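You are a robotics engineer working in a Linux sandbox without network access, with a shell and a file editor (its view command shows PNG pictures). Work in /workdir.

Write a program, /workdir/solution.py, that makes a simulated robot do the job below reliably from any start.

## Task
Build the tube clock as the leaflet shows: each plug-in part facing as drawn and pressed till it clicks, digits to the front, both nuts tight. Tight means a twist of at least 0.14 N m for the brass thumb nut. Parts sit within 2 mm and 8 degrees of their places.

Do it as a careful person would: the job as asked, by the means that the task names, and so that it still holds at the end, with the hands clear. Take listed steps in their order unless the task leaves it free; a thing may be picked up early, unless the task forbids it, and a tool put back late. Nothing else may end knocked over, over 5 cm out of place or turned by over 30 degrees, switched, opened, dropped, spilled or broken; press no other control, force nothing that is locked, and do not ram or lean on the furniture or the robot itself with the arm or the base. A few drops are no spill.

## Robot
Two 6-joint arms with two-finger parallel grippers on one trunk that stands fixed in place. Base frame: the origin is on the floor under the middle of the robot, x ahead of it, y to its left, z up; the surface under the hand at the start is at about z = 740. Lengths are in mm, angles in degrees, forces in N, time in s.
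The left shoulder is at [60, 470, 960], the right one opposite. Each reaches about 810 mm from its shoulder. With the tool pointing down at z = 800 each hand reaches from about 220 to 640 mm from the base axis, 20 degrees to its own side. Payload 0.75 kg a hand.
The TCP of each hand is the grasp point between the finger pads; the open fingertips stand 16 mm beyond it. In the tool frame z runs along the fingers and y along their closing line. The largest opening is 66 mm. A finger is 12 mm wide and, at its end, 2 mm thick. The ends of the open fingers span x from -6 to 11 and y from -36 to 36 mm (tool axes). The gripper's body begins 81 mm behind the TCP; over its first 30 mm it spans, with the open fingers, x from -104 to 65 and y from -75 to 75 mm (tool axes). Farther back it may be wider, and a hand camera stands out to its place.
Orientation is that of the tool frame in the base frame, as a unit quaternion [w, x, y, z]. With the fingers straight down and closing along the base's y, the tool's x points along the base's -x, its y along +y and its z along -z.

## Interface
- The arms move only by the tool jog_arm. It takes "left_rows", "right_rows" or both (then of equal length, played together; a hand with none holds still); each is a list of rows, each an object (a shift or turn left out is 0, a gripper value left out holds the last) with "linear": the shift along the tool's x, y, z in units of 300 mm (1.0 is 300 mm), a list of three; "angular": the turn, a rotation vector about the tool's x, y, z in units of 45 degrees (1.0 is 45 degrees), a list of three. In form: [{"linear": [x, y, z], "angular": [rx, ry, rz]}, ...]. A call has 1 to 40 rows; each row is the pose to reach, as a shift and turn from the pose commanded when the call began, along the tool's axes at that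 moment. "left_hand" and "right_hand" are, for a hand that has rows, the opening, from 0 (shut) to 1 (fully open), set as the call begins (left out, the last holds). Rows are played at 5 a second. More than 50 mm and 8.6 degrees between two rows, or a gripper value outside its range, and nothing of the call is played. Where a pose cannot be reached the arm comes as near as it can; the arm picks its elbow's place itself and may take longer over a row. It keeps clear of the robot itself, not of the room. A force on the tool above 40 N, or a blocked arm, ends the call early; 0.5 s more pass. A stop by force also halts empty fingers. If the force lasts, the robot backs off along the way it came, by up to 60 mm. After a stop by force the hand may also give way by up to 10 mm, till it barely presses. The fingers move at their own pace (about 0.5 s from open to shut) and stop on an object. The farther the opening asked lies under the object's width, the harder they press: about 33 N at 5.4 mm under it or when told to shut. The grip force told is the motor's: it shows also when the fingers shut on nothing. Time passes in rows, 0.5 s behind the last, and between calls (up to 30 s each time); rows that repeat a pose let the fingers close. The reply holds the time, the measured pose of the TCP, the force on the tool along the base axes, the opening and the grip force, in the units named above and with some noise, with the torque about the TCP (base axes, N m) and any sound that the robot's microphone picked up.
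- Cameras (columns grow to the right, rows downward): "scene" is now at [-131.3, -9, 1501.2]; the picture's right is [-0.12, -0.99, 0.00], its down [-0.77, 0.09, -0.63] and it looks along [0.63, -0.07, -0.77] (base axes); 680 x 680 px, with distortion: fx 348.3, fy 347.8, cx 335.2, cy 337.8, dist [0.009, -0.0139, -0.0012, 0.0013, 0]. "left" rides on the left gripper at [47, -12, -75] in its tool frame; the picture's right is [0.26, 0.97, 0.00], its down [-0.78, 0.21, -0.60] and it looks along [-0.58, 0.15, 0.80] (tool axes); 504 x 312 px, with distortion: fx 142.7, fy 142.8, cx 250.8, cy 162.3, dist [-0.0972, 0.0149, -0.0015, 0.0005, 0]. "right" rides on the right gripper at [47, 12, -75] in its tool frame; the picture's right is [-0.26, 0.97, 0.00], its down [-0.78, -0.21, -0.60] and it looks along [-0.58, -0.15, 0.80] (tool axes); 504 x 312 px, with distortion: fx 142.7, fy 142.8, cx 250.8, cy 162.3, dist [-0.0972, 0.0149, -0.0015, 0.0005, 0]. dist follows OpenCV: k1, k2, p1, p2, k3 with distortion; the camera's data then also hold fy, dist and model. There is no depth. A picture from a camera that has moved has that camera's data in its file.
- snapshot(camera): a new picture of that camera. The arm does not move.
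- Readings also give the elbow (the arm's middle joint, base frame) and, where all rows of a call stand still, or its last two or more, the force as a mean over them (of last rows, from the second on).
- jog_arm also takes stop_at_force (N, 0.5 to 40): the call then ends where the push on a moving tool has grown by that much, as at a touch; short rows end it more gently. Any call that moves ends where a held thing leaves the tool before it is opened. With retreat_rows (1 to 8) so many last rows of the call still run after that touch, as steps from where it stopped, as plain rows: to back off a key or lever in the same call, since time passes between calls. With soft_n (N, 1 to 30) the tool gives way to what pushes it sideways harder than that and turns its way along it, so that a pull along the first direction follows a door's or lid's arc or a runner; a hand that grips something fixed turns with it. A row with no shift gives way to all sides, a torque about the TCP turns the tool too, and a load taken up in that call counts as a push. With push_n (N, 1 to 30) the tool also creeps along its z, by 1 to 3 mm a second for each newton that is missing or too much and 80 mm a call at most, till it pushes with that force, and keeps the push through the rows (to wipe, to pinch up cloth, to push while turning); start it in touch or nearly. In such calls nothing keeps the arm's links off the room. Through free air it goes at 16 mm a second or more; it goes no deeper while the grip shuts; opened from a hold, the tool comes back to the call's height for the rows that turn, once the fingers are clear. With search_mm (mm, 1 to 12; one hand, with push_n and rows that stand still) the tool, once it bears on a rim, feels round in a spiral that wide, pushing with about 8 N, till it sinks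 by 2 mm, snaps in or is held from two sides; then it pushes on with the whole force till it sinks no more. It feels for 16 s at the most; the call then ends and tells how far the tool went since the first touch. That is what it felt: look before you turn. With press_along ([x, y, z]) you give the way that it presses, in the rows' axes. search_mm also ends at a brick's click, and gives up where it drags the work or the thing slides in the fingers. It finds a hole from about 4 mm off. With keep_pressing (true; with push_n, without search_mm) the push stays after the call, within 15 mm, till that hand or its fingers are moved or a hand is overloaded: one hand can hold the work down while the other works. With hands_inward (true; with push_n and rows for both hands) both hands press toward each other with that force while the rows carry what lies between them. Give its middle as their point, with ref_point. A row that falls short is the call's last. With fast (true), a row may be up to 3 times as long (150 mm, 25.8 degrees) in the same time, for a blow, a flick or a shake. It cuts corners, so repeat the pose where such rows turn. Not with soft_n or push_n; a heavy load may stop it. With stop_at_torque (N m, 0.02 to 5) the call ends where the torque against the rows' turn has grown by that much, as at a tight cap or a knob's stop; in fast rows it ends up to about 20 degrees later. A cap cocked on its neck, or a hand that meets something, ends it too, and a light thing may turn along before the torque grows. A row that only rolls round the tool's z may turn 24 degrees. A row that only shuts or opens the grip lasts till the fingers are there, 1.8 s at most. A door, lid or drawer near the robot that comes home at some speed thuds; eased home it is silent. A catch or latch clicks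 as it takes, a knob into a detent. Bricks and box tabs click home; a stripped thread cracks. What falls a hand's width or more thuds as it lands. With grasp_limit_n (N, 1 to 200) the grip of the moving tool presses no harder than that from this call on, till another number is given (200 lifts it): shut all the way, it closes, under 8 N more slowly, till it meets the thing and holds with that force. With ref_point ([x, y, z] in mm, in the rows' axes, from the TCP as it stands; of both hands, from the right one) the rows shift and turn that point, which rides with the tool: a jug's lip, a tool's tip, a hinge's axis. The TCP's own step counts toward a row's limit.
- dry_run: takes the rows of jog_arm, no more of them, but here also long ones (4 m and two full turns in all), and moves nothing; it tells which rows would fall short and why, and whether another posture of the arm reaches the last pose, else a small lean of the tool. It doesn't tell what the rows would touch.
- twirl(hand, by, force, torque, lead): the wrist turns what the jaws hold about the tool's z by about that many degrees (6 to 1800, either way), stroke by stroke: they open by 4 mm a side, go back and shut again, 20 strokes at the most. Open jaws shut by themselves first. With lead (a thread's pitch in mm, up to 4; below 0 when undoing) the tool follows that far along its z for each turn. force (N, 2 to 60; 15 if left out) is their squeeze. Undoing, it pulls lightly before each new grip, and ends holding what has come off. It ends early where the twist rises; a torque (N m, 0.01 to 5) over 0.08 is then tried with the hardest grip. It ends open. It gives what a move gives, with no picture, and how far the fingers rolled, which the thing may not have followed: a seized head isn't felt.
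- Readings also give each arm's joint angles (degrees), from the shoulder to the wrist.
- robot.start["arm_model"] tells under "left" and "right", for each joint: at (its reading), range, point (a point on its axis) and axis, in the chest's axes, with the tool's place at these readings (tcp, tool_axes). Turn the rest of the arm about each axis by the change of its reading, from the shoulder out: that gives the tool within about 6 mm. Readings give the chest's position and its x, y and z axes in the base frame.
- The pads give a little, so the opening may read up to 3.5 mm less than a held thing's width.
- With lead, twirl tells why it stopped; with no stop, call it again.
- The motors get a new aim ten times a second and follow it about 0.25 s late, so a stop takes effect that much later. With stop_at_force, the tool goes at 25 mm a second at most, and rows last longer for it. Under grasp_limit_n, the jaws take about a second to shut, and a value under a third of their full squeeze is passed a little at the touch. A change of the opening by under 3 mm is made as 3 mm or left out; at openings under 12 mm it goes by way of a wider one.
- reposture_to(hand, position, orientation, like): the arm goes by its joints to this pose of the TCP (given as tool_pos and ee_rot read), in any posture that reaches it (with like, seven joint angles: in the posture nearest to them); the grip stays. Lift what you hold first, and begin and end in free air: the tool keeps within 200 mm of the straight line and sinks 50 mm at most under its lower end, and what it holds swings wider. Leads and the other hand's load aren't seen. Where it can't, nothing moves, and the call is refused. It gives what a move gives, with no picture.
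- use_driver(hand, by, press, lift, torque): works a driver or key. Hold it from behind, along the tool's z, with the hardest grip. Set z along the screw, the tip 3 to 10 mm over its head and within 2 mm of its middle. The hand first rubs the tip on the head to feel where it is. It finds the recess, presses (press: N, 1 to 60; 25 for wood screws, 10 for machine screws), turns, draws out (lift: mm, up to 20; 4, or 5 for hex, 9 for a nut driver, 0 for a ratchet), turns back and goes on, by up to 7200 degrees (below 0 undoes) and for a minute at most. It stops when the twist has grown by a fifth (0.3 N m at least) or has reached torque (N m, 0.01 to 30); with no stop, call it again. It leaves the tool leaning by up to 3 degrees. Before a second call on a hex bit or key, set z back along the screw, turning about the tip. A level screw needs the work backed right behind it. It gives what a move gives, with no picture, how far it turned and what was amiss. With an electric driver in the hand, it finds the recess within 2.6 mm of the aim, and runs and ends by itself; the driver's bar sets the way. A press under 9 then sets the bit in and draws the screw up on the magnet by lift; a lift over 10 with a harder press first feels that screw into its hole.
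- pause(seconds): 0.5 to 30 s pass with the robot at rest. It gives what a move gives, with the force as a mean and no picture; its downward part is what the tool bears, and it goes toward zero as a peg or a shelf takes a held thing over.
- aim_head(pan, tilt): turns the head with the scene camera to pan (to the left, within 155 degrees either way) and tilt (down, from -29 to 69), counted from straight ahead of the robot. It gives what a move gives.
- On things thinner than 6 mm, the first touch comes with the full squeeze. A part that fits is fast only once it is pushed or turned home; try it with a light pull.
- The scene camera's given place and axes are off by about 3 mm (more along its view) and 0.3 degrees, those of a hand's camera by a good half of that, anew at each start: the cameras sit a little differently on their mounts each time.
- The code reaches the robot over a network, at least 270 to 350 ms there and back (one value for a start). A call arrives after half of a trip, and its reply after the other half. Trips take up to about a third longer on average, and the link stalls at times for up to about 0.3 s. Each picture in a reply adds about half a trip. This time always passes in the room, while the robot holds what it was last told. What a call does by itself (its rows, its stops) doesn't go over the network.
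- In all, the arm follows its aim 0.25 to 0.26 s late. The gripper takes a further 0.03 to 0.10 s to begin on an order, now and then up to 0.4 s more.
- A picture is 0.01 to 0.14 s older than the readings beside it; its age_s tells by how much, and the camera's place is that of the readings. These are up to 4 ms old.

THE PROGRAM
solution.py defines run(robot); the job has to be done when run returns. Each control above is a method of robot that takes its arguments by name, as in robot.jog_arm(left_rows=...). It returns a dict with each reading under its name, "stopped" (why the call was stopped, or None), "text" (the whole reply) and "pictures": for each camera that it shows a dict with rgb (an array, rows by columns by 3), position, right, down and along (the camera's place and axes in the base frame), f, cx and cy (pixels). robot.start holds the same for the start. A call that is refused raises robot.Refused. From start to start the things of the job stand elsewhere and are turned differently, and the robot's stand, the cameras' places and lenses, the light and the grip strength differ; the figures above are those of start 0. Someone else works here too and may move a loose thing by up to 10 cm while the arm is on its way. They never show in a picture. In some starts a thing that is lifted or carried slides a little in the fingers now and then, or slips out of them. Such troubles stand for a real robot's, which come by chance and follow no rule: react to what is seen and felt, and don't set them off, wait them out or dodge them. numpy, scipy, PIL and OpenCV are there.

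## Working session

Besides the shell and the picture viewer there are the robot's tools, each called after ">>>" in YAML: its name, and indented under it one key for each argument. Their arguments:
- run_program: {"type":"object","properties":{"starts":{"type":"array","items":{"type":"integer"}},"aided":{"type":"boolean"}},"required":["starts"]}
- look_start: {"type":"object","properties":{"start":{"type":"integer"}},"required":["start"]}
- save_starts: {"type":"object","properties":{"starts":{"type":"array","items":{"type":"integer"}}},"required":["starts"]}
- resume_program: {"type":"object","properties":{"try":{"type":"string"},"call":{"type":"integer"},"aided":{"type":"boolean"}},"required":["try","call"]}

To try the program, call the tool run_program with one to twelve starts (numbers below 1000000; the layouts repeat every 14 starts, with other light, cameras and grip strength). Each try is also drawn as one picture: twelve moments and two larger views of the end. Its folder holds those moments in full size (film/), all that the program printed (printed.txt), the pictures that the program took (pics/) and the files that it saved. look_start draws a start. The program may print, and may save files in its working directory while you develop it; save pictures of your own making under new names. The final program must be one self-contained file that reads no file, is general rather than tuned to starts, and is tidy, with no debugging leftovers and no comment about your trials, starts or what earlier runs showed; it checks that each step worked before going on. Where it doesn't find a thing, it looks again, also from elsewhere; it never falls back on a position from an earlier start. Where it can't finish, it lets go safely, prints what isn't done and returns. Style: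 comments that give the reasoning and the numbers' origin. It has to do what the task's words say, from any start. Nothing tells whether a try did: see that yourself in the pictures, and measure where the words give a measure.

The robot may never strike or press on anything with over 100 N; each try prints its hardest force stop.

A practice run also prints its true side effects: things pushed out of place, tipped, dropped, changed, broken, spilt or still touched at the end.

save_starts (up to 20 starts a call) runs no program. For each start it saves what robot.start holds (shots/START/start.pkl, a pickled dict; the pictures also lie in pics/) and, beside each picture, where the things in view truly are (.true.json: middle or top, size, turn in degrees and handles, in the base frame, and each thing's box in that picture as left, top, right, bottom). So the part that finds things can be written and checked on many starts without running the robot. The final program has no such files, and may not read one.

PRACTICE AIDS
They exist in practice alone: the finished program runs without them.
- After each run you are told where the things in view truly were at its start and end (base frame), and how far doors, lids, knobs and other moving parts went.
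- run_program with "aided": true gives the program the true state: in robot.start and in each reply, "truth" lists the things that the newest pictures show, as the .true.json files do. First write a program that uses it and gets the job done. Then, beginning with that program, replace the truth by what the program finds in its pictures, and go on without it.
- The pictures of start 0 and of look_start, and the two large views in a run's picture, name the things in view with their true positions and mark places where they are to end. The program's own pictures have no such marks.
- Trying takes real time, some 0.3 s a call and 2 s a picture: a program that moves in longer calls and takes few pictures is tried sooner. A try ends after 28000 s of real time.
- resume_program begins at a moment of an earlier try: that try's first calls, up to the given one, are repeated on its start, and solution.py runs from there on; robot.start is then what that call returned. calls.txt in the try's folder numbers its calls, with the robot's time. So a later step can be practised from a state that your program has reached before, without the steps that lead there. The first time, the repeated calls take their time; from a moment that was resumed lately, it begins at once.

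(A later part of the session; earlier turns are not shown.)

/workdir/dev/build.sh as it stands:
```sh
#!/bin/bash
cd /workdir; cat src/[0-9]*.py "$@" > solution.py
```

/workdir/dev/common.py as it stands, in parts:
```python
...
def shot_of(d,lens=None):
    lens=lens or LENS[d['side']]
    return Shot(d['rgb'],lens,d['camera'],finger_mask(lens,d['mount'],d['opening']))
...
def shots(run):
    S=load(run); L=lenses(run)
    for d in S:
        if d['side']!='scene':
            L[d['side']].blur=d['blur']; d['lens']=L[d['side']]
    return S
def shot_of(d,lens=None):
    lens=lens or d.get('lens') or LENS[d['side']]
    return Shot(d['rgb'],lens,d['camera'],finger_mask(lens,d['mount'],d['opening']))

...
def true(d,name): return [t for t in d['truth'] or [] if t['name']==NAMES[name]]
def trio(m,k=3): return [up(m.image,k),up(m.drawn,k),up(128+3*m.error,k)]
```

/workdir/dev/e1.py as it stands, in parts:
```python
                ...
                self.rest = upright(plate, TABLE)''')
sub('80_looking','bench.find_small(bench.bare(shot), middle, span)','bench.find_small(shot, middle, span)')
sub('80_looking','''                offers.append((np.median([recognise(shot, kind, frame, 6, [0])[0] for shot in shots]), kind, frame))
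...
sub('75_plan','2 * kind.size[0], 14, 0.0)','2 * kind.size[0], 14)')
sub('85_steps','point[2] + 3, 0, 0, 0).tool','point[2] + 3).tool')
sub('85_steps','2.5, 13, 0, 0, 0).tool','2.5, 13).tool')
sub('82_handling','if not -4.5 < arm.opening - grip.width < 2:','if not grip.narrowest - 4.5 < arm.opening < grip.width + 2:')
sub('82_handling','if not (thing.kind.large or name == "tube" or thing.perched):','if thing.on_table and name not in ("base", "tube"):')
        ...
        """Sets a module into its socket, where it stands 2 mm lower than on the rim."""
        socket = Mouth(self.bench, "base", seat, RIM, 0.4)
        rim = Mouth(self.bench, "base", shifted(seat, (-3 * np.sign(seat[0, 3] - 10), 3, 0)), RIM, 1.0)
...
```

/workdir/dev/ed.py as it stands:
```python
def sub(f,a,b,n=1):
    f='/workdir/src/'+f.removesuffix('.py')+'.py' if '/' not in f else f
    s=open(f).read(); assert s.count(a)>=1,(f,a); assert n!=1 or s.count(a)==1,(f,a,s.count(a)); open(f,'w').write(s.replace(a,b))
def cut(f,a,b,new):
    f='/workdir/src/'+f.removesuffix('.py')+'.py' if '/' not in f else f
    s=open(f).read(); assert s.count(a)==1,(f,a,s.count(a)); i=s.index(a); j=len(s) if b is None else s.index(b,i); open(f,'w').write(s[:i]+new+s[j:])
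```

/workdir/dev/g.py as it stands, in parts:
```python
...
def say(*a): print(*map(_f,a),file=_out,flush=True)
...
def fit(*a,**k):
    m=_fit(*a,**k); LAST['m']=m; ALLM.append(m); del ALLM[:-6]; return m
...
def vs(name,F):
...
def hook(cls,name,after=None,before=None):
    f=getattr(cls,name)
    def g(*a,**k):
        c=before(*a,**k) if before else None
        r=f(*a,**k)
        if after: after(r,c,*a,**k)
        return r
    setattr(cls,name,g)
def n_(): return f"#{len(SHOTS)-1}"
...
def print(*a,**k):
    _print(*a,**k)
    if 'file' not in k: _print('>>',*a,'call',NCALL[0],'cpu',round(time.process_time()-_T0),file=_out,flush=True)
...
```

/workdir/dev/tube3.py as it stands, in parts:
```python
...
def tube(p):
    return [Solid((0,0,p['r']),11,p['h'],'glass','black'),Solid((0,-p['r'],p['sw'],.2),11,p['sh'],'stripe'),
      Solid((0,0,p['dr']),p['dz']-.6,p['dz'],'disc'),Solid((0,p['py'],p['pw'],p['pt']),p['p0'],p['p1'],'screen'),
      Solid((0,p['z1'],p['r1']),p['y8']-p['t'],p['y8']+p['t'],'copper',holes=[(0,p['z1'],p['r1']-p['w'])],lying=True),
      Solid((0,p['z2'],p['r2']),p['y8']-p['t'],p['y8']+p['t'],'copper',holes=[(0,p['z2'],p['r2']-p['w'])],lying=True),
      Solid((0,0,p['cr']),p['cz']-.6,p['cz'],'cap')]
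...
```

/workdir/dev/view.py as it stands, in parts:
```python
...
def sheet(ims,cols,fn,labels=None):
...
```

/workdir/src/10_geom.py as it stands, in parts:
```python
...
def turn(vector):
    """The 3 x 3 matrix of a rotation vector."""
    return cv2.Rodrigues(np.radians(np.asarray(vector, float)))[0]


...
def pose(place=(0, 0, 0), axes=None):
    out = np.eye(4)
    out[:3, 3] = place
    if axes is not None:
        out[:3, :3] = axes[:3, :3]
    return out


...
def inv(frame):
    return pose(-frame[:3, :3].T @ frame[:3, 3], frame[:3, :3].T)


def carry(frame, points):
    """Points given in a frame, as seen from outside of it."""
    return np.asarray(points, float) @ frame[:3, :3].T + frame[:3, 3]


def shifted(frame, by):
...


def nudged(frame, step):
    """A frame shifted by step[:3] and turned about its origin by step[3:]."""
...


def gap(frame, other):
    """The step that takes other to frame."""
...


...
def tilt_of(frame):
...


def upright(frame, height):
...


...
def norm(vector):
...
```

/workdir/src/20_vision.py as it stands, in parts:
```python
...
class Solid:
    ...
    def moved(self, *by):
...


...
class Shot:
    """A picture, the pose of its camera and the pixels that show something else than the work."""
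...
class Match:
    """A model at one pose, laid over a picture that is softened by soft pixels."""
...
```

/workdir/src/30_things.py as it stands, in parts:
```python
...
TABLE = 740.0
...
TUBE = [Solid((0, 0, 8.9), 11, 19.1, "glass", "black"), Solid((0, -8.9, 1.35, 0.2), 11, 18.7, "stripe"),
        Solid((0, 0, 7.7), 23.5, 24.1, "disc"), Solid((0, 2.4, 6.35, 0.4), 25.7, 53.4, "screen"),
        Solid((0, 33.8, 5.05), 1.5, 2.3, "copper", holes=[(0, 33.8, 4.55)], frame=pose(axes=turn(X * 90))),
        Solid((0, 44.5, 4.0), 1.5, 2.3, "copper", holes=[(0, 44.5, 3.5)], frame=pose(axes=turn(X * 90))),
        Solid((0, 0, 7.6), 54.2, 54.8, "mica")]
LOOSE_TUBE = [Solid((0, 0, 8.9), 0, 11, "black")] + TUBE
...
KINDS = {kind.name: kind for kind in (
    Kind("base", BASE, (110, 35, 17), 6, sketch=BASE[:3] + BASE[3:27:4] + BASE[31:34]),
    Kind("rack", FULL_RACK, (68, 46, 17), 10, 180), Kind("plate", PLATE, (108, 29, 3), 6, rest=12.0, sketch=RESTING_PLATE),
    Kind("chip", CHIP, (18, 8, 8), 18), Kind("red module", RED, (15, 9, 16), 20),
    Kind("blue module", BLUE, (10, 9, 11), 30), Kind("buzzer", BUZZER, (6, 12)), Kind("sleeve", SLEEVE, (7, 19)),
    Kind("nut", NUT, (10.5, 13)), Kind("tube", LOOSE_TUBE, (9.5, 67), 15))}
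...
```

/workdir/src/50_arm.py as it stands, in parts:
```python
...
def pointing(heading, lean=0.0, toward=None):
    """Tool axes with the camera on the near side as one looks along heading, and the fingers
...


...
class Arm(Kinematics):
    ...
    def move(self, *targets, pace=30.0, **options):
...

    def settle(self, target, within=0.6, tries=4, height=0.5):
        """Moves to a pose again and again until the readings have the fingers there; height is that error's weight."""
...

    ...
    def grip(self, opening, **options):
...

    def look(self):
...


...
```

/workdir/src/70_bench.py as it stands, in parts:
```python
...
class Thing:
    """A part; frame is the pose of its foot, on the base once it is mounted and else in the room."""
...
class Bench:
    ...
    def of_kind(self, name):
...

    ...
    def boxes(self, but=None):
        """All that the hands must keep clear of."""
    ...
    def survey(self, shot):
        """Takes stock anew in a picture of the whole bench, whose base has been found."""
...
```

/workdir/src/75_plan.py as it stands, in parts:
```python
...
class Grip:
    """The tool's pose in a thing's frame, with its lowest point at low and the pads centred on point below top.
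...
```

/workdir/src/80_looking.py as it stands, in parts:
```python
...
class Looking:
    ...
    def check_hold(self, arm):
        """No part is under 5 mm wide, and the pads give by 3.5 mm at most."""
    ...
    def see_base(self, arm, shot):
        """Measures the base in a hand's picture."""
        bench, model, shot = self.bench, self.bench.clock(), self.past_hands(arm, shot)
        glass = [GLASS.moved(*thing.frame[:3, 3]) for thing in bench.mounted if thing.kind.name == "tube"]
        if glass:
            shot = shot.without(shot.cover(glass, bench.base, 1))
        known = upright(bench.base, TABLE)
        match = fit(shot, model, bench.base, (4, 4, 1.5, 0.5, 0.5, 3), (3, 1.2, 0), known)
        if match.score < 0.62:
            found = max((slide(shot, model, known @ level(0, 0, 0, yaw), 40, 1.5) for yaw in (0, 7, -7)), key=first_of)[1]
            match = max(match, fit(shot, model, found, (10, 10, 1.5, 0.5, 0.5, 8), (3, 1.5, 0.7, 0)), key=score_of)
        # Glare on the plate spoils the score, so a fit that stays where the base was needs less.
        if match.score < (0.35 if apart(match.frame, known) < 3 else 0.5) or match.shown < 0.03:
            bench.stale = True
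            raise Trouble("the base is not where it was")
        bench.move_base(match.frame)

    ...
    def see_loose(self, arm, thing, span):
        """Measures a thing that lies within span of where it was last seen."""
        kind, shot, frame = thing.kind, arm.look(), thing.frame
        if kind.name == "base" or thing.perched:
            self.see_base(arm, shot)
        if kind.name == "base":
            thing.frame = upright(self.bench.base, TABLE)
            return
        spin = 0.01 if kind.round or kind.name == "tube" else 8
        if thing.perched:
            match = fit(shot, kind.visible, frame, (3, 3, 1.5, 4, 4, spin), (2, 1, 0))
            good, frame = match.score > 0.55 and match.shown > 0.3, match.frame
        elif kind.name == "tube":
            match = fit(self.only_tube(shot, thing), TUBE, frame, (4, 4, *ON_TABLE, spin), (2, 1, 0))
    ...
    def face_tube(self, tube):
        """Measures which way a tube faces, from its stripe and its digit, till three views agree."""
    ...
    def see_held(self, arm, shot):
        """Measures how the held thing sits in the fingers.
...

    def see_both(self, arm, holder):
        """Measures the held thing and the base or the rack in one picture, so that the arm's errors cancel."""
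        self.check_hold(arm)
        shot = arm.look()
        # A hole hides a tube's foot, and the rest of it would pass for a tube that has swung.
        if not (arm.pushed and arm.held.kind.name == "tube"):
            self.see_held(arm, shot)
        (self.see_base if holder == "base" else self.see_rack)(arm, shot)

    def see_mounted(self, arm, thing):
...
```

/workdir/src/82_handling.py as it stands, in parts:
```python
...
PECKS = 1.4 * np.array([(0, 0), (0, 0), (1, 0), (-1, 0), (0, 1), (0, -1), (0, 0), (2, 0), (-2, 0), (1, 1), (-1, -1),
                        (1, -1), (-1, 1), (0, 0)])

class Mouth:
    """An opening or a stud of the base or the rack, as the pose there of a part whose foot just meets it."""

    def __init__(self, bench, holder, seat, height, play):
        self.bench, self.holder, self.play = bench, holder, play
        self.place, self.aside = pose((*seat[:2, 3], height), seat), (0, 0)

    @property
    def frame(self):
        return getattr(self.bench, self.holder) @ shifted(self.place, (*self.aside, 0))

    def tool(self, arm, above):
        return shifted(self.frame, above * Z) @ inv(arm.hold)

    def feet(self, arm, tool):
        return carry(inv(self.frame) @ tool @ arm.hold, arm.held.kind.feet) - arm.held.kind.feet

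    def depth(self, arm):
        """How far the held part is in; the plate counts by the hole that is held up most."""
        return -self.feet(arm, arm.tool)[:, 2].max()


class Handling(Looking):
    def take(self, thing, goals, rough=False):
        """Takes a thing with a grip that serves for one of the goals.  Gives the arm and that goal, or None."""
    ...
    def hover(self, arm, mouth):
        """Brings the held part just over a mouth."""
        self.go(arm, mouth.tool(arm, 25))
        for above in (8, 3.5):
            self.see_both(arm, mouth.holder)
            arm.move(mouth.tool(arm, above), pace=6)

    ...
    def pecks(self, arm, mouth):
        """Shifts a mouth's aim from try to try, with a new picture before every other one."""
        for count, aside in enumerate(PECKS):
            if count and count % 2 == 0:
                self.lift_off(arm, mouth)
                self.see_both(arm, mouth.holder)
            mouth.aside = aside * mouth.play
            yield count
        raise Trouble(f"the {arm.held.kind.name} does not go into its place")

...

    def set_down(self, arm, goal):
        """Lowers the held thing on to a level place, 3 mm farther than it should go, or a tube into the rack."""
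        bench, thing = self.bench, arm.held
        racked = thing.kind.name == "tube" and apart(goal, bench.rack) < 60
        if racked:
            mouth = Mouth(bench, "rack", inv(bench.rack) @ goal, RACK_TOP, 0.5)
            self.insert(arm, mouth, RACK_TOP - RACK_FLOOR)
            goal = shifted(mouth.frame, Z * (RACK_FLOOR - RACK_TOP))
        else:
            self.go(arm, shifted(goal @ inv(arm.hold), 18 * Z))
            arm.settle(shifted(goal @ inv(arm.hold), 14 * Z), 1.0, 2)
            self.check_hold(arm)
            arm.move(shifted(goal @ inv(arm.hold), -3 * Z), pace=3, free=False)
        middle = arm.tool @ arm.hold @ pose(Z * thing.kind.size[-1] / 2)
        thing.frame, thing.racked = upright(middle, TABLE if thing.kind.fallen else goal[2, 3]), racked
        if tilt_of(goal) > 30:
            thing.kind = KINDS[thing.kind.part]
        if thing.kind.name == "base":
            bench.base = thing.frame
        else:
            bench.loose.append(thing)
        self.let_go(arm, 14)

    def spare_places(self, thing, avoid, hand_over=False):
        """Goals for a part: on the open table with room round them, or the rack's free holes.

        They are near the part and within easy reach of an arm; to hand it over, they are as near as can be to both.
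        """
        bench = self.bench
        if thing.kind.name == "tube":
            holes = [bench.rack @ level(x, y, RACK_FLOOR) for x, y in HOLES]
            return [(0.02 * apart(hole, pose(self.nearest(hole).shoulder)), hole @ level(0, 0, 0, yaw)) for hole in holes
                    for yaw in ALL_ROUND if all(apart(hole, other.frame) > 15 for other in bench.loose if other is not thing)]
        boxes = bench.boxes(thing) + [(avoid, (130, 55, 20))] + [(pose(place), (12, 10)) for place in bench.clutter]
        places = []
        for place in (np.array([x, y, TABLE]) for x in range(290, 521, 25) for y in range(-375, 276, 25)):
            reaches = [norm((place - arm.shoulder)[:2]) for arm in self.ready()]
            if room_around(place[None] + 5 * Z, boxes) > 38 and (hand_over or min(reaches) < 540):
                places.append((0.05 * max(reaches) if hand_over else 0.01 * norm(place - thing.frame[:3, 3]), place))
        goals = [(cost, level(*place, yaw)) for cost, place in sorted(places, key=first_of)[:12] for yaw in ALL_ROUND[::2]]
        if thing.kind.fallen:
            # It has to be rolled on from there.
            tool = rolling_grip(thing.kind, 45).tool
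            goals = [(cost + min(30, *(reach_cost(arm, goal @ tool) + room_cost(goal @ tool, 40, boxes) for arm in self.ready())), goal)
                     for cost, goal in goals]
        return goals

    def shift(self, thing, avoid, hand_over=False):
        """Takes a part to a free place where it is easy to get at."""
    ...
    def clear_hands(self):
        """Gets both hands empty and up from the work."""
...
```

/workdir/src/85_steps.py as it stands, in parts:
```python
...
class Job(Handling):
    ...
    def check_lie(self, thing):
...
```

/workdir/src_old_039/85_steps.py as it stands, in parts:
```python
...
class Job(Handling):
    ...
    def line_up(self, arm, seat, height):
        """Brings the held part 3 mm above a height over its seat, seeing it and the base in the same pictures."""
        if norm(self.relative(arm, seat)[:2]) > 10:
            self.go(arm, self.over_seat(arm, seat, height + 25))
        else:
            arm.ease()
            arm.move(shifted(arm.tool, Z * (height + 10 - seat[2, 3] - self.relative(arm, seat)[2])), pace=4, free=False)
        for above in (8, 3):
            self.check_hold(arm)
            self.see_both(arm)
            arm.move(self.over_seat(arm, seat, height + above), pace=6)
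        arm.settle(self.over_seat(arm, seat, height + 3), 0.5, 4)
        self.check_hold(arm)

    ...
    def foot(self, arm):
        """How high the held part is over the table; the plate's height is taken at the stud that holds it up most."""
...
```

```bash
cd /workdir/dev; cat > w3.py <<'E'
from common import *
class A: pass
def go(run,g,idx,lean=0):
    S=shots(run); d0=S[g]
    arm=A(); arm.held=Thing(KINDS['tube'],None); arm.grasp=Grip((0,0),pointing(0,lean),45,62)
    arm.hold=S[g+1]['held'][1]; arm.glimpse=d0['rgb'].astype(np.float32); arm.mount=d0['mount']; arm.pushed=True
    ims=[]
    for i in idx:
        d=S[i]; d['lens'].blur=d['blur']; sh=shot_of(d); h0=arm.hold
        sc=Looking.see_held(None,arm,sh)
        F=d['camera']@inv(d['mount'])@arm.hold
        t=min(true(d,'tube'),key=lambda t:norm(carry(F,33.5*Z)-t['centre']))
        print(run,i,'%.2f'%sc,'tilt %.1f true %s'%(tilt_of(F),t['tilt']),'err',carry(F,33.5*Z)-t['centre'],'step',gap(arm.hold,h0))
        m=Match(Shot(sh.image,sh.lens,arm.mount,sh.hidden),TUBE,arm.hold,0,window=(220,70,290,170)); ims+=trio(m,3)[:2]
    return ims
ims=go('057_start44',160,[161,162,170,171,174,177])+go('057_start41',143,[144,145,148,150,153,156,159,162,165,166,168,170],20)
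sheet(ims,8,'/workdir/v/a.png')
E
OMP_NUM_THREADS=1 python w3.py
```

```text
057_start44 161 1.00 tilt 0.8 true 1 err [ 1.14  2.37 -1.05] step [0. 0. 0. 0. 0. 0.]
057_start44 162 1.00 tilt 0.1 true 0 err [ 1.33  2.02 -1.37] step [0. 0. 0. 0. 0. 0.]
057_start44 170 0.76 tilt 3.0 true 8 err [ 2.09  1.85 -0.95] step [ 2.35  0.19  0.02 -0.1   2.88  0.03]
057_start44 171 1.00 tilt 2.9 true 8 err [ 2.36  2.03 -0.41] step [0. 0. 0. 0. 0. 0.]
057_start44 174 1.00 tilt 1.9 true 13 err [ 4.78  1.61 -1.5 ] step [0. 0. 0. 0. 0. 0.]
057_start44 177 0.67 tilt 6.0 true 19 err [ 4.28  0.57 -1.62] step [ 4.7   0.01 -0.87 -0.01  4.19  0.  ]
057_start41 144 1.00 tilt 0.4 true 0 err [ 5.56  0.42 -0.56] step [0. 0. 0. 0. 0. 0.]
057_start41 145 1.00 tilt 0.2 true 0 err [ 4.89  0.38 -1.14] step [0. 0. 0. 0. 0. 0.]
057_start41 148 0.72 tilt 0.5 true 1 err [ 5.11 -0.44 -0.59] step [-0.32  0.4  -0.61 -0.21 -0.05  0.05]
057_start41 150 1.00 tilt 0.4 true 0 err [ 4.98  0.34 -0.45] step [0. 0. 0. 0. 0. 0.]
057_start41 153 1.00 tilt 0.4 true 2 err [ 4.73 -0.6  -0.28] step [0. 0. 0. 0. 0. 0.]
057_start41 156 0.72 tilt 1.5 true 2 err [ 5.52  0.71 -0.15] step [-1.49  0.12  0.56 -0.08 -1.43 -0.08]
057_start41 159 1.00 tilt 1.3 true 3 err [ 4.58  0.43 -0.51] step [0. 0. 0. 0. 0. 0.]
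057_start41 162 0.62 tilt 3.7 true 6 err [ 4.35  0.25 -0.26] step [-2.13  0.39  0.07 -0.21 -2.09  0.08]
057_start41 165 1.00 tilt 3.7 true 7 err [ 6.69 -2.22 -1.05] step [0. 0. 0. 0. 0. 0.]
057_start41 166 1.00 tilt 3.5 true 6 err [ 6.81 -2.06 -0.91] step [0. 0. 0. 0. 0. 0.]
057_start41 168 0.74 tilt 3.2 true 4 err [ 7.42 -2.31 -1.98] step [ 0.33 -0.37  1.29  0.17  0.22 -0.24]
057_start41 170 1.00 tilt 3.7 true 3 err [ 8.06 -1.99 -1.82] step [0. 0. 0. 0. 0. 0.]
```

View /workdir/v/a.png

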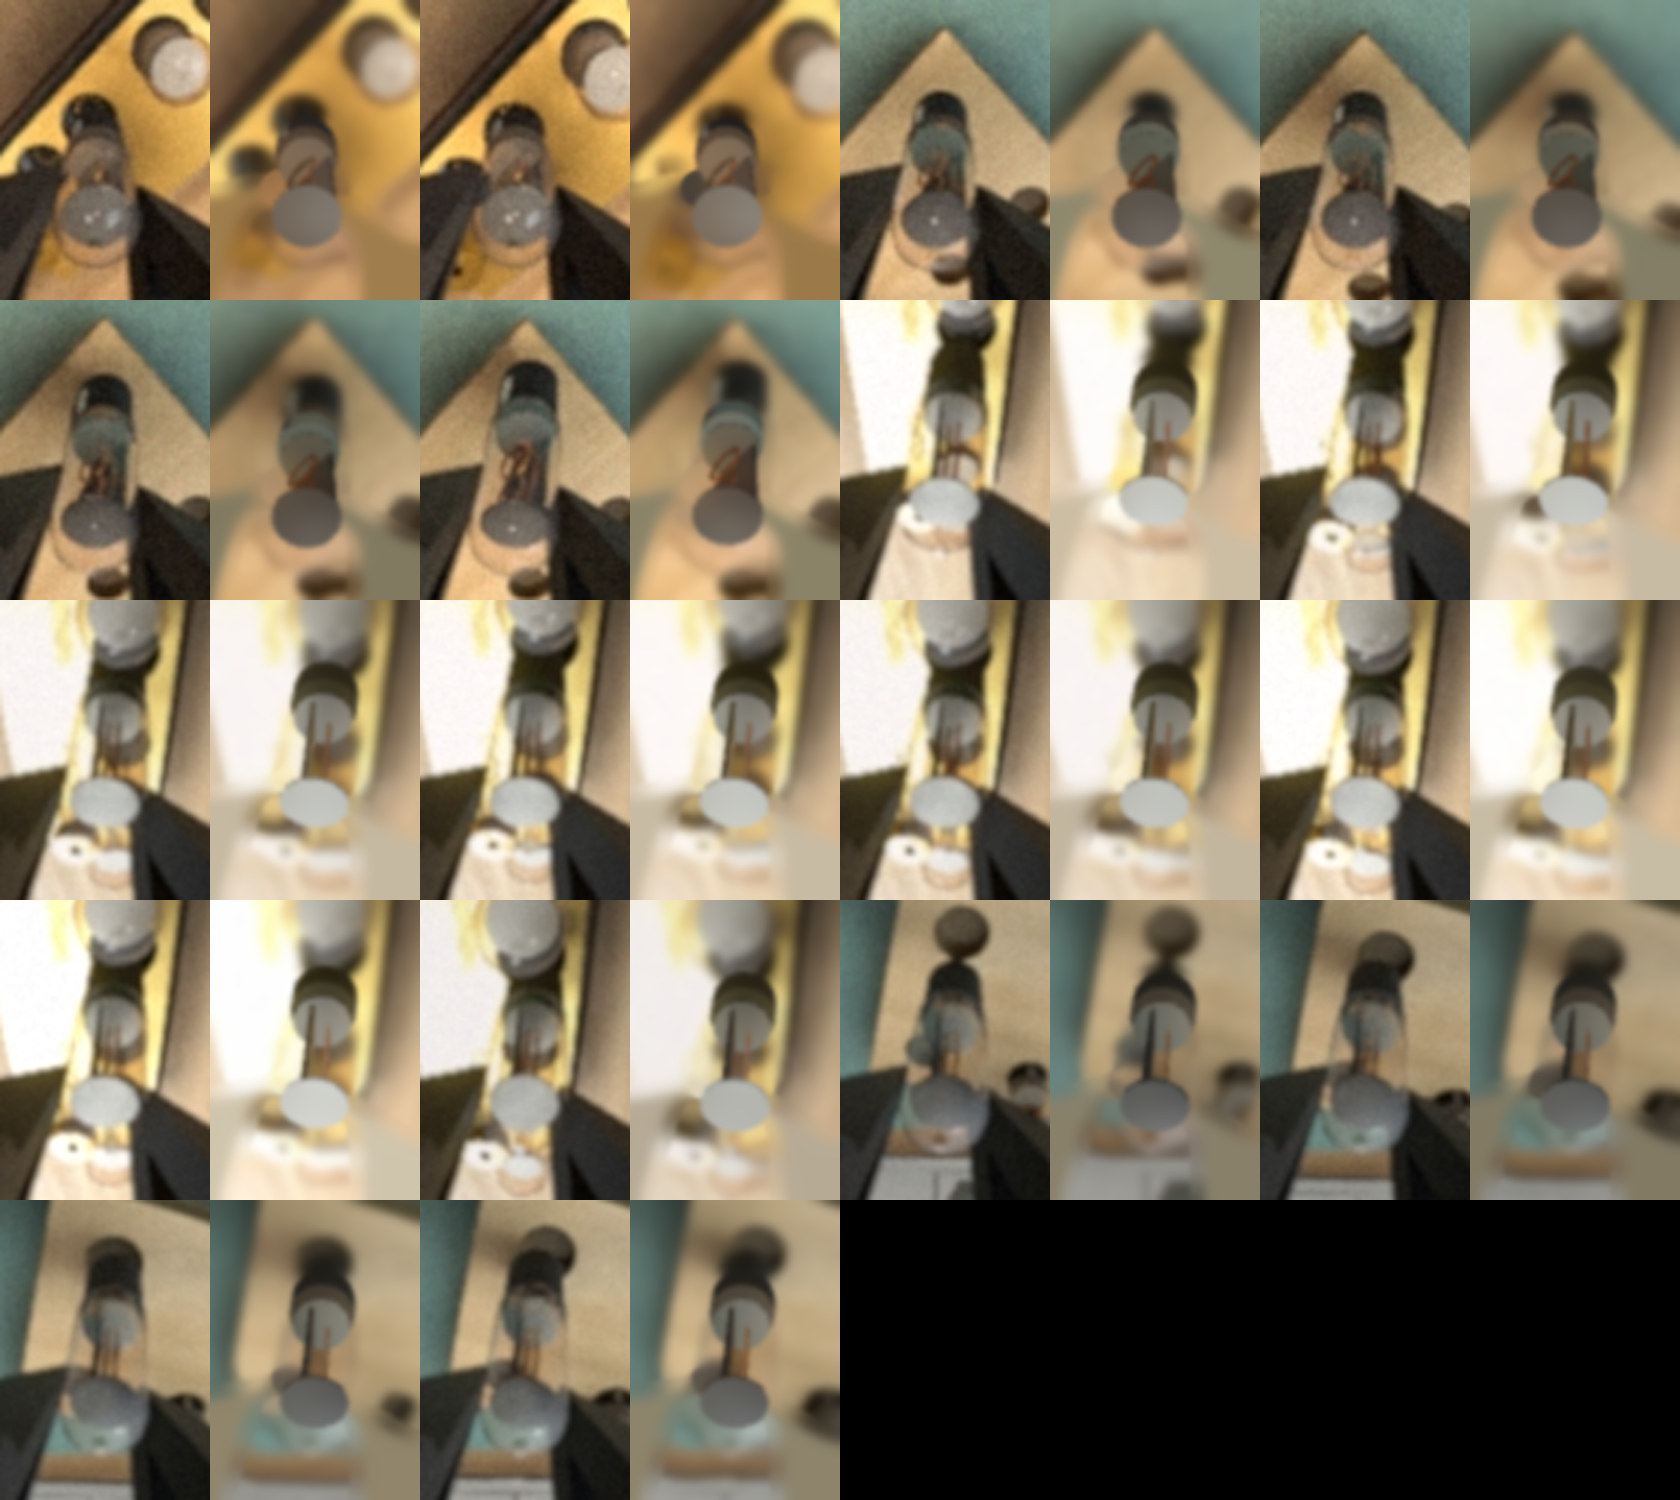

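```bash
cd /workdir/runs; for r in 05[0-57]_start*; do awk -v r=$r '/^== /{if(t&&(p>1||l>1))printf "%s tube%d presses %d lands %d\n",r,n,p,l; t=($2=="tube"); if(t)n++; p=0;l=0} /press 8.0/{p++} /  land/{if(p==0)l++} END{printf "%s total %d\n",r,n}' $r/out.txt 2>/dev/null; done | awk '/total/{s+=$3;next}{print}END{print "tubes",s}'
cd /workdir/dev; cat > w4.py <<'E'
from common import *
def scan(sh,hold,pivot,model,rng=range(-24,25,4)):
    solids=[s.moved(*-pivot) for s in model]; P=pose(pivot)
    ms=[fit(sh,solids,nudged(hold@P,(0,0,0,0,sw,0)),(0.7,0.3,1.2,0.5,2,0.5),(0.7,0),rounds=3,judged=0.7) for sw in rng]
    m=max(ms,key=score_of)
    return m,m.frame@inv(P),[round(x.score,2) for x in ms]
def go(run,g,idx,lean=0):
    S=shots(run); d0=S[g]; grasp=Grip((0,0),pointing(0,lean),45,62); hold=S[g+1]['held'][1]
    for i in idx:
        d=S[i]; d['lens'].blur=d['blur']; sh=shot_of(d); sh=Shot(sh.image,sh.lens,d['mount'],sh.hidden)
        s=f'{run} {i}'
        for model in (TUBE,LOOSE_TUBE):
            m,H,sc=scan(sh,hold,grasp.pivot,model)
            F=d['camera']@inv(d['mount'])@H
            t=min(true(d,'tube'),key=lambda t:norm(carry(F,33.5*Z)-t['centre']))
            s+=' | %.2f tilt %.1f true %s'%(m.score,tilt_of(F),t['tilt'])+f" swing {gap(H,hold)[4]:.1f} err {(carry(F,33.5*Z)-t['centre']).round(1)}"
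        print(s)
go('057_start44',160,[161,162,163,164,167,170,171,174,177]);go('057_start41',143,[144,145,148,150,153,156,159,162,165,166,168,170],20)
E
OMP_NUM_THREADS=1 python w4.py
```

```text
051_start19 tube6 presses 1 lands 3
055_start32 tube3 presses 1 lands 2
055_start34 tube2 presses 4 lands 4
055_start34 tube5 presses 1 lands 2
055_start35 tube1 presses 3 lands 1
055_start35 tube3 presses 1 lands 2
055_start37 tube5 presses 2 lands 2
055_start38 tube5 presses 1 lands 2
055_start38 tube6 presses 2 lands 1
057_start35 tube5 presses 2 lands 1
057_start35 tube6 presses 2 lands 1
057_start39 tube1 presses 1 lands 2
057_start41 tube4 presses 0 lands 14
057_start41 tube6 presses 1 lands 2
057_start41 tube7 presses 1 lands 2
057_start44 tube5 presses 14 lands 1
tubes 130
057_start44 161 | 0.56 tilt 1.6 true 1 swing -2.3 err [ 1.4  1.9 -1.3] | 0.52 tilt 5.4 true 1 swing 4.6 err [-0.2  2.8 -1.4]
057_start44 162 | 0.63 tilt 6.2 true 0 swing 6.1 err [-0.3  3.1 -1.7] | 0.68 tilt 2.0 true 0 swing 1.9 err [ 0.8  2.2 -1.1]
057_start44 163 | 0.68 tilt 2.2 true 0 swing 2.1 err [ 0.7  2.7 -0.5] | 0.67 tilt 6.2 true 0 swing 6.0 err [-0.5  3.8 -1. ]
057_start44 164 | 0.72 tilt 5.0 true 4 swing 5.6 err [1.7 2.4 0.2] | 0.64 tilt 9.4 true 4 swing 10.0 err [ 0.5  3.7 -0.6]
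057_start44 167 | 0.71 tilt 8.4 true 6 swing 8.6 err [ 1.   2.6 -0.1] | 0.64 tilt 2.8 true 6 swing 2.9 err [ 1.6  1.4 -0.8]
057_start44 170 | 0.74 tilt 4.2 true 8 swing 4.1 err [ 1.7  2.  -0.7] | 0.82 tilt 6.4 true 8 swing 6.3 err [ 1.2  1.9 -0.7]
057_start44 171 | 0.74 tilt 4.1 true 8 swing 4.1 err [ 2.1  2.2 -0.2] | 0.80 tilt 6.3 true 8 swing 6.3 err [ 1.4  2.1 -0.2]
057_start44 174 | 0.78 tilt 12.9 true 13 swing 13.9 err [ 1.8  2.4 -0.4] | 0.82 tilt 12.0 true 13 swing 13.0 err [ 2.   2.3 -0.6]
057_start44 177 | 0.76 tilt 17.4 true 19 swing 18.5 err [ 2.1  1.2 -0.6] | 0.80 tilt 18.1 true 19 swing 19.2 err [ 2.3  1.  -0.5]
057_start41 144 | 0.64 tilt 0.7 true 0 swing 0.3 err [ 5.3  0.5 -0.3] | 0.71 tilt 0.1 true 0 swing -0.4 err [ 5.4  1.  -0.5]
057_start41 145 | 0.65 tilt 0.1 true 0 swing 0.1 err [ 4.6  0.5 -0.9] | 0.69 tilt 2.7 true 0 swing -2.5 err [ 4.7  1.3 -1.1]
057_start41 148 | 0.66 tilt 2.1 true 1 swing -2.2 err [ 5.3  0.1 -1.2] | 0.62 tilt 2.1 true 1 swing -2.2 err [ 5.2  0.2 -1.3]
057_start41 150 | 0.63 tilt 0.2 true 0 swing -0.3 err [ 4.9  0.3 -0.6] | 0.67 tilt 2.9 true 0 swing -3.3 err [ 5.1  1.4 -0.8]
057_start41 153 | 0.60 tilt 0.8 true 2 swing -1.0 err [ 4.9 -0.1 -0.4] | 0.58 tilt 3.0 true 2 swing -3.3 err [ 4.9  0.5 -0.7]
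057_start41 156 | 0.65 tilt 3.2 true 2 swing -3.3 err [ 5.6  1.  -0.4] | 0.61 tilt 3.6 true 2 swing -3.6 err [ 5.5  1.2 -0.4]
057_start41 159 | 0.65 tilt 1.1 true 3 swing -1.3 err [ 4.6  0.3 -0.6] | 0.63 tilt 7.1 true 3 swing -7.3 err [ 4.7  2.  -0.2]
057_start41 162 | 0.65 tilt 6.8 true 6 swing -6.7 err [ 4.4  0.5 -0.7] | 0.62 tilt 5.2 true 6 swing -5.1 err [ 4.4  0.5 -0.7]
057_start41 165 | 0.63 tilt 6.9 true 7 swing -6.7 err [ 7.2 -2.6 -1.9] | 0.79 tilt 7.3 true 7 swing -7.2 err [ 7.6 -2.6 -2. ]
057_start41 166 | 0.69 tilt 6.5 true 6 swing -6.6 err [ 7.2 -2.4 -2. ] | 0.69 tilt 6.8 true 6 swing -6.8 err [ 7.5 -2.4 -2. ]
057_start41 168 | 0.65 tilt 3.8 true 4 swing -3.9 err [ 7.  -2.3 -1.5] | 0.64 tilt 5.8 true 4 swing -5.9 err [ 7.4 -2.3 -2. ]
057_start41 170 | 0.65 tilt 3.6 true 3 swing -3.2 err [ 7.3 -1.7 -1.4] | 0.63 tilt 3.6 true 3 swing -3.2 err [ 7.4 -1.7 -1.6]
```

```bash
cd /workdir/runs; sed -n 1,48p 057_start43/out.txt | cut -c1-220; echo; grep -n -B16 -A22 "nut is no longer" 057_start28/out.txt | cut -c1-220; grep -c "plan tube.*none" 05*/out.txt | grep -v ":0"; grep -h "no longer" 0[45]*/out.txt | cut -c1-50 | sed 's/ call.*//' | sort | uniq -c
```

```text
survey #0 base err [3.9 -0.5 0.0] -0.0 plat [4.3 -0.6 0.0] 0.5|slee [2.9 -0.5 -0.0]|slee [3.1 -0.0 0.0]|nut [2.4 -2.8 0.0]|red  [5.0 -0.7 0.0] -2.0|nut [4.6 0.1 0.0]|chip [4.8 -2.6 -0.0] 4.0|blue [7.8 -1.1 -0.5] -97.0|bu
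learn right 7 blur 0.8 mount [-0.6 0.1 3.2] off [-0.6 -0.0 -0.0 1.4 0.8 -3.3] stand [1.5 -0.1 0.0] err [0.4 -0.3 0.0] -0.3
== place_base call 18
  plan base [426.4 -153.3] 173.67 right lean -0 roll -0 w 19 to [300.0 -20.0] leeway 26.66 24.97
   loose #8 base 0.94 moved [-0.3 -0.4 -0.0] err [0.1 -0.7 0.0] -0.3
   loose #9 base 0.89 moved [-0.4 0.6 -0.0] err [-0.3 -0.0 0.0] -0.3
   gripped #10 0.88 moved [0.3 -0.2 -0.1 0.1] tip 18.92 err [0.4 -0.6 0.1] -0.5
  took base open 17.1 grip 33.2 call 32
   held #11 0.89 moved [-0.0 0.3 -0.3 -0.4 -0.3 -0.1] err [0.4 -0.2 0.4] -0.2 tilt 1
   call 34 stopped in row 5 (right hand): the held thing left the tool; the 
>> Trouble: the base is no longer in the hand. call 34 cpu 29
== recover call 34 last shot #11 last scores 0.89 0.88 0.89
 line 2300, in place_base  line 2158, in set_down  line 1649, in go  line 1655, in fly  line 1664, in check_hold
survey #12 base err [0.8 -0.6 0.0] 0.3 slee [-0.5 -0.3 -0.0]|slee [-0.4 0.2 0.0]|nut [-1.1 -2.6 0.0]|red  [1.6 -0.5 0.0] -2.0|nut [1.1 0.4 0.0]|chip [1.3 -2.3 -0.0] 4.0|blue [4.3 -0.8 -0.5] -97.0|buzz [1.2 -1.1 0.0]|plat
== place_base call 38
  plan base [418.8 -136.6] 178.28 right lean -0 roll -0 w 19 to [300.0 -20.0] leeway 25.79 24.97
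   loose #13 base 0.94 moved [-0.2 0.1 -0.6] err [0.6 -0.4 0.0] -0.4
   loose #14 base 0.90 moved [-0.2 0.1 -0.0] err [0.4 -0.3 0.0] -0.4
   gripped #15 0.89 moved [-0.3 -0.2 -0.0 0.1] tip 19.38 err [0.7 -0.8 0.0] -0.5
   call 48 stopped in row 5 (right hand): the held thing left the tool; the 
>> Trouble: the base is no longer in the hand. call 48 cpu 36
== recover call 48 last shot #15 last scores 0.90 0.89
 line 2541, in build  line 2268, in prepare  line 2296, in place_base  line 2016, in take  line 1664, in check_hold
survey #16 base err [0.9 -0.4 0.0] 0.4 slee [-0.5 -0.3 -0.0]|slee [-0.4 0.2 0.0]|nut [-1.1 -2.6 0.0]|red  [1.6 -0.5 0.0] -2.0|nut [1.1 0.4 0.0]|chip [1.3 -2.3 -0.0] 4.0|blue [4.3 -0.8 -0.5] -97.0|buzz [1.2 -1.1 0.0]|plat
== place_base call 52
  plan base [415.9 -135.4] 175.43 right lean -0 roll -0 w 19 to [300.0 -20.0] leeway 25.94 24.97
   loose #17 base 0.94 moved [-0.1 -0.1 -0.6] err [0.9 -0.5 0.0] -0.2
   loose #18 base 0.89 moved [-0.1 -0.1 -0.0] err [0.8 -0.5 0.0] -0.2
   gripped #19 0.89 moved [-0.5 -0.2 -0.0 0.0] tip 19.83 err [1.3 -0.6 0.1] -0.2
  took base open 17.1 grip 32.9 call 65
   held #20 0.89 moved [-0.1 0.1 -0.2 -0.2 -0.4 -0.0] err [0.0 -0.1 0.0] -0.1 tilt 1
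   call 67 stopped in row 22 (right hand): the held thing left the tool; th 
>> Trouble: the base is no longer in the hand. call 67 cpu 44
== recover call 67 last shot #20 last scores 0.89 0.89 0.89
 line 2300, in place_base  line 2158, in set_down  line 1649, in go  line 1655, in fly  line 1664, in check_hold
survey #21 base err [-0.4 -0.5 0.0] -0.2 slee [-0.5 -0.3 -0.0]|slee [-0.4 0.2 0.0]|nut [-1.1 -2.6 0.0]|red  [1.6 -0.5 0.0] -2.0|nut [1.1 0.4 0.0]|chip [1.3 -2.3 -0.0] 4.0|blue [4.3 -0.8 -0.5] -97.0|buzz [1.2 -1.1 0.0]|pl
== place_base call 71
  plan base [316.6 -53.5] -109.18 right lean -0 roll -0 w 19 to [300.0 -20.0] leeway 27.81 24.97
   loose #22 base 0.92 moved [0.8 -0.4 -0.2] err [0.4 -0.9 0.0] -0.3
   loose #23 base 0.89 moved [-0.0 -0.4 0.1] err [0.4 -1.4 0.0] -0.2
   gripped #24 0.85 moved [-0.2 -0.1 0.0 -0.1] tip 19.94 err [0.2 -0.0 -0.0] -0.1
  took base open 17.1 grip 32.7 call 83
   held #25 0.86 moved [-0.1 -0.2 0.1 0.2 -0.3 0.1] err [0.4 -0.1 -0.0] -0.1 tilt 1
survey #26 base err [-0.5 -0.5 0.0] 0.4 slee [-0.5 -0.3 -0.0]|slee [-0.4 0.2 0.0]|nut [-1.1 -2.6 0.0]|red  [1.6 -0.5 0.0] -2.0|nut [1.1 0.4 0.0]|chip [1.3 -2.3 -0.0] 4.0|blue [4.3 -0.8 -0.5] -97.0|buzz [1.2 -1.1 0.0]|pla
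learn right 10 blur 0.8 mount [-0.6 0.1 3.1] off [-0.5 -0.1 0.0 1.4 0.8 -3.2] stand [1.5 -0.4 0.0] err [0.1 -0.2 0.0] 0.2
learn left 7 blur 0.8 mount [1.9 -0.6 1.1] off [-0.7 -0.1 0.2 3.1 0.9 0.8] stand [0.5 -2.1 0.0] err [-0.6 1.1 0.0] 0.3
== chip call 118
  plan chip [607.2 -303.8] 162.0 right lean 10 roll -0 w 16 to [317.1 38.2] leeway 15.88 18.67

154-  land [0.8 0.0] 3 calls depth 4.51 at [-0.6 0.6]
155-  lower 4.7 depth 4.51 F [-1.0 -1.0 -1.5]
156-   held #78 1.0 err [3.5 -0.5 0.5]
157-  lower 4.7 depth 4.71 F [-1.0 -1.0 -1.5]
158->> nut: in place call 442 cpu 115
159-   base #83 0.75 0.97 moved [-0.5 -2.6 -0.3 0.1] err [3.1 -0.0 -1.0] 0.2
160-   call 525 stopped in row 11 (right hand): the torque grew by the amount as 
161-  down 86 calls [(779.0, -90.0), (740.0, -85.0)]
162-== nut call 528
163-  plan nut [640.3 -191.2] 0.0 right lean 25 roll -0 w 21.0 to [306.5 67.5] leeway 9.63 24.97
164-   loose #87 nut 0.96 moved [4.0 1.5 -0.0] err [3.3 0.3 0.0]
165-   loose #88 nut 0.93 moved [-0.5 0.0 -0.0] err [2.8 0.3 0.0]
166-   table right -0.03 err [2.9 0.4 -0.0]
167-   gripped #89 0.96 moved [-0.3 -0.0 0.1 -0.0] tip 3.48 err [3.9 0.2 -0.0]
168-  took nut open 19.4 grip 23.2 call 542
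169-   call 543 stopped in row 5 (right hand): the held thing left the tool; the 
170:>> Trouble: the nut is no longer in the hand. call 543 cpu 126
171-== recover call 543 last shot #89 last scores 0.95 0.95 0.95 0.96
172- line 2140, in insert  line 2091, in hover  line 1649, in go  line 1655, in fly  line 1664, in check_hold
173-survey #90 base err [2.3 -0.4 0.0] -0.2 nut [-2.5 -1.8 0.0] rack 
174-== nut call 547
175-  examined #93 nut [599.8 -161.6] err [6.8 2.4 0.0]
176-  lies #93 
177-  plan nut [599.8 -161.6] 0.0 right lean 20 roll 0 w 21.0 to [305.3 65.5] leeway 12.05 22.97
178-   loose #94 nut 0.93 moved [-2.5 -1.5 -0.0] err [4.3 1.0 0.0]
179-   loose #95 nut 0.94 moved [-0.8 -0.4 -0.0] err [3.5 0.5 0.0]
180-   table right 0.1 err [3.4 0.5 0.1]
181-   gripped #96 0.95 moved [-0.4 -0.2 0.1 -0.0] tip 2.94 err [4.0 0.3 0.1]
182-  took nut open 19.4 grip 22.6 call 570
183-   held #97 1.0 err [2.7 -0.2 -0.7] tilt 1
184-   held #98 1.0 err [2.3 0.4 -0.2] tilt 1
185-  land [0.0 0.0] 3 calls depth 3.74 at [-0.1 -1.2]
186-  lower 4.7 depth 3.74 F [-1.1 -1.8 0.4]
187-   held #99 1.0 err [2.8 0.1 -0.1]
188-  lower 4.7 depth 3.64 F [-1.1 -1.8 0.4]
189->> nut: in place call 583 cpu 135
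190-   base #101 0.83 0.96 moved [1.5 2.3 0.4 -0.7] err [2.8 -0.5 -0.3] 0.2
191-   call 661 stopped in row 12 (left hand): the torque grew by the amount ask 
192-  down 81 calls [(779.0, -90.0), (779.0, -61.0)]
051_start19/out.txt:1
057_start41/out.txt:1
      9 >> Trouble: the base is no longer in the hand. cal
      1 >> Trouble: the chip is no longer in the hand. cal
      2 >> Trouble: the nut is no longer in the hand.
```

```bash
cd /workdir; cat dev/x_drop.py; cat dev/ed.py; grep -n -A3 "plan tube.*none" runs/057_start41/out.txt runs/051_start19/out.txt | cut -c1-200; grep -n "== tube" runs/057_start28/out.txt
```

```text
RESUME=('048_start23',66)
def drop(job,name,tilt,height):
    b=job.bench
    thing=min(b.of_kind(name),key=lambda t:t.frame[0,3])
    if name=='tube': goals=[(0,level(410,90,TABLE,yaw)) for yaw in ALL_ROUND]
    else: goals=job.spare_places(thing,b.base)
    if name=='tube': job.face_tube(thing)
    arm,goal=job.take(thing,goals,rough=True)
    tool=shifted(goal@inv(arm.hold),height*Z); job.go(arm,tool)
    tool=max((pose(tool[:3,3],turn(tool[:3,1]*s*tilt)@tool[:3,:3]) for s in (1,-1)),key=arm.leeway); arm.move(tool)
    arm.grip(60); arm.held=None; b.lost[name]=arm.tool[:3,3]; arm.move(arm.tool@pose(-50*Z))
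def mend(job,name):
    b=job.bench
    for k in range(5):
        try:
            job.clear_hands(); job.survey()
            if not b.of_kind(name): job.hunt(name)
            thing=min(b.of_kind(name),key=lambda t:norm(t.frame[:3,3]-b.lost[name])); job.check_lie(thing); say('STANDS',name,vs(name,thing.frame)); return thing
        except Trouble as t: print('Trouble',t)
def main(job):
    job.bench.fixtures=None; job.survey()
    for name,tilt,h in (('tube',35,30),('blue module',50,70),('red module',65,60),('buzzer',50,60),('nut',75,70),('tube',25,40)):
        say('=== DROP',name)
        try: drop(job,name,tilt,h)
        except Trouble as t: print('Trouble in drop',t)
        t=mend(job,name)
        if t and name=='tube':
            try: job.face_tube(t); job.shift(t,job.bench.base)
            except Trouble as e: print('Trouble',e)
def sub(f,a,b,n=1):
    f='/workdir/src/'+f.removesuffix('.py')+'.py' if '/' not in f else f
    s=open(f).read(); assert s.count(a)>=1,(f,a); assert n!=1 or s.count(a)==1,(f,a,s.count(a)); open(f,'w').write(s.replace(a,b))
def cut(f,a,b,new):
    f='/workdir/src/'+f.removesuffix('.py')+'.py' if '/' not in f else f
    s=open(f).read(); assert s.count(a)==1,(f,a,s.count(a)); i=s.index(a); j=len(s) if b is None else s.index(b,i); open(f,'w').write(s[:i]+new+s[j:])
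runs/057_start41/out.txt:339:  plan tube [670.8 297.1] -114.61 none
runs/057_start41/out.txt-340-  plan tube [670.8 297.1] -114.61 left lean 25 roll 0 w 19.0 to [605.5 273.4] leeway 15.02 27.02
runs/057_start41/out.txt-341-   loose #195 tube 0.92 moved [0.4 0.2 0.0] err [7.2 -2.7 -0.5] 1.4
runs/057_start41/out.txt-342-   loose #196 tube 0.92 moved [-0.3 0.1 0.0] err [7.0 -2.6 -0.5] 1.4
--
runs/051_start19/out.txt:277:  plan tube [622.5 117.3] -106.94 none
runs/051_start19/out.txt-278-  plan tube [622.5 117.3] -106.94 left lean 30 roll -0 w 19.0 to [554.5 198.4] leeway 11.52 19.78
runs/051_start19/out.txt-279-   loose #158 tube 0.94 moved [-0.0 -0.2 0.0] err [5.4 -1.9 -1.2] 0.1
runs/051_start19/out.txt-280-   loose #159 tube 0.93 moved [-0.1 0.4 -0.0] err [5.3 -1.5 -1.2] 0.1
205:== tube call 734
221:== tube call 777
237:== tube call 818
253:== tube call 859
269:== tube call 902
285:== tube call 947
```

```bash
cd /workdir; cp -r src src_old_057; cd dev; python - <<'E'
from ed import *
sub('80_looking','''        match = fit(shot, model, bench.base, (4, 4, 1.5, 0.5, 0.5, 3), (3, 1.2, 0), known)
        if match.score < 0.62:
''','''        match = fit(shot, model, bench.base, doubt, (3, 1.2, 0), known)
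        if match.score < 0.75:
            # Seen along the row, the wall of a hole in the plate can pass for its rim, 4.5 mm farther on.
            other = max((fit(shot, model, match.frame @ pose(X * by), doubt, (1.2, 0), known) for by in (4.5, -4.5)),
                        key=score_of)
            match = other if other.score > match.score + 0.05 else match
        if match.score < 0.62:
''')
sub('80_looking','''        known = upright(bench.base, TABLE)
''','''        known, doubt = upright(bench.base, TABLE), (4, 4, 1.5, 0.5, 0.5, 3)
''')
sub('80_looking','''    def see_both(self, arm, holder):
        """Measures the held thing and the base or the rack in one picture, so that the arm's errors cancel."""
''','''    def see_swing(self, arm):
        """Measures how far a push has swung a tube between the pads, which takes the plain table behind its foot."""
        shot, pivot = arm.look(), pose(arm.grasp.pivot)
        shot = Shot(shot.image, shot.lens, arm.mount, shot.hidden)
        solids = [solid.moved(*-arm.grasp.pivot) for solid in LOOSE_TUBE]
        starts = [nudged(arm.hold @ pivot, (0, 0, 0, 0, swing, 0)) for swing in range(-24, 25, 4)]
        match = max((fit(shot, solids, start, (0.7, 0.3, 1.2, 0.5, 2, 0.5), (0.7, 0), judged=0.7) for start in starts),
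                    key=score_of)
        arm.hold = match.frame @ inv(pivot)

    def see_both(self, arm):
        """Measures the held thing and the base in one picture, so that the arm's errors cancel."""
''')
sub('80_looking','''        (self.see_base if holder == "base" else self.see_rack)(arm, shot)
''','''        self.see_base(arm, shot)
''')
cut('82_handling','class Mouth:','    def tool(self, arm, above)','''class Mouth:
    """An opening or a stud of the base, as the pose there of a part whose foot just meets it."""

    def __init__(self, bench, seat, height, play):
        self.bench, self.play = bench, play
        self.place, self.aside = pose((*seat[:2, 3], height), seat), (0, 0)

    @property
    def frame(self):
        return self.bench.base @ shifted(self.place, (*self.aside, 0))

''')
sub('82_handling','self.see_both(arm, mouth.holder)','self.see_both(arm)',0)
sub('85_steps','Mouth(self.bench, "base", ','Mouth(self.bench, ',0)
sub('82_handling','''        for count, aside in enumerate(PECKS):
''','''        # Each miss swings a tube a degree or so between the pads, so it is taken afresh after half of the tries.
        for count, aside in enumerate(PECKS[:7] if arm.held.kind.name == "tube" else PECKS):
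''')
cut('82_handling','    def set_down(self','        if tilt_of(goal) > 30:','''    def set_down(self, arm, goal):
        """Lowers the held thing on to a level place, 3 mm farther than it should go."""
        bench, thing = self.bench, arm.held
        self.go(arm, shifted(goal @ inv(arm.hold), 18 * Z))
        if thing.kind.name == "tube":
            self.see_swing(arm)
        arm.settle(shifted(goal @ inv(arm.hold), 14 * Z), 1.0, 2)
        self.check_hold(arm)
        arm.move(shifted(goal @ inv(arm.hold), -3 * Z), pace=3, free=False)
        middle = arm.tool @ arm.hold @ pose(Z * thing.kind.size[-1] / 2)
        thing.frame = upright(middle, TABLE if thing.kind.fallen else goal[2, 3])
''')
cut('82_handling','''        """Goals for a part: on the open table with room round them, or the rack's free holes.''','        boxes = bench.boxes(thing) + [(avoid','''        """Goals for a part on the open table, with room round them.

        They are near the part and within easy reach of an arm; to hand it over, they are as near as can be to both.
        """
        bench = self.bench
''')
E
grep -n "see_both\|holder" ../src/*.py g.py | cut -c1-150
cat > x.py <<'E'
RESUME=('057_start43',118)
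def tube_true(F):
    c=[t for t in TRUTH.get('last') or [] if t['name']=='digit tube']
    t=min(c,key=lambda t:norm(F[:2,3]-t['centre'][:2])); return {k:t[k] for k in ('centre','yaw','tilt','foot_top_z') if k in t}
hook(Looking,'see_swing',lambda r,c,j,arm: say('   swing',n_(),gap(arm.hold,c),'tilt',tilt_of(arm.tool@arm.hold),vs('tube',arm.tool@arm.hold)),lambda j,arm:arm.hold)
def main(job):
    b=job.bench; job.survey()
    thing=min(b.of_kind('tube'),key=lambda t:t.frame[0,3])
    for k in range(3):
        say('=== SHIFT',k)
        try:
            job.face_tube(thing); job.shift(thing,b.base,hand_over=k==1); job.survey(); say(tube_true(thing.frame),thing.frame[:3,3],thing in b.loose)
        except Trouble as e: print('Trouble',e); job.clear_hands()
    for k in range(2):
        say('=== DROP',k)
        job.face_tube(thing)
        arm,goal=job.take(thing,job.spare_places(thing,b.base),rough=True)
        tool=shifted(goal@inv(arm.hold),(30,70)[k]*Z); job.go(arm,tool)
        tool=max((pose(tool[:3,3],turn(tool[:3,1]*s*25)@tool[:3,:3]) for s in (1,-1)),key=arm.leeway); arm.move(tool)
        arm.grip(60); arm.held=None; b.lost['tube']=arm.tool[:3,3]; arm.move(arm.tool@pose(-50*Z))
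        for _ in range(4):
            try:
                job.clear_hands(); job.survey(); say(tube_true(pose(b.lost['tube'])))
                thing=[t for t in b.of_kind('tube') if not t.racked][0]; job.check_lie(thing); say('STANDS',tube_true(thing.frame)); break
            except Trouble as t: print('Trouble',t)
E
cd ..; dev/build.sh dev/g.py dev/x.py; grep -n "== chip" runs/057_start43/out.txt
```

```text
../src/80_looking.py:351:    def see_both(self, arm):
../src/82_handling.py:127:            self.see_both(arm)
../src/82_handling.py:141:                self.see_both(arm)
../src/82_handling.py:180:                self.see_both(arm)
47:== chip call 118
```

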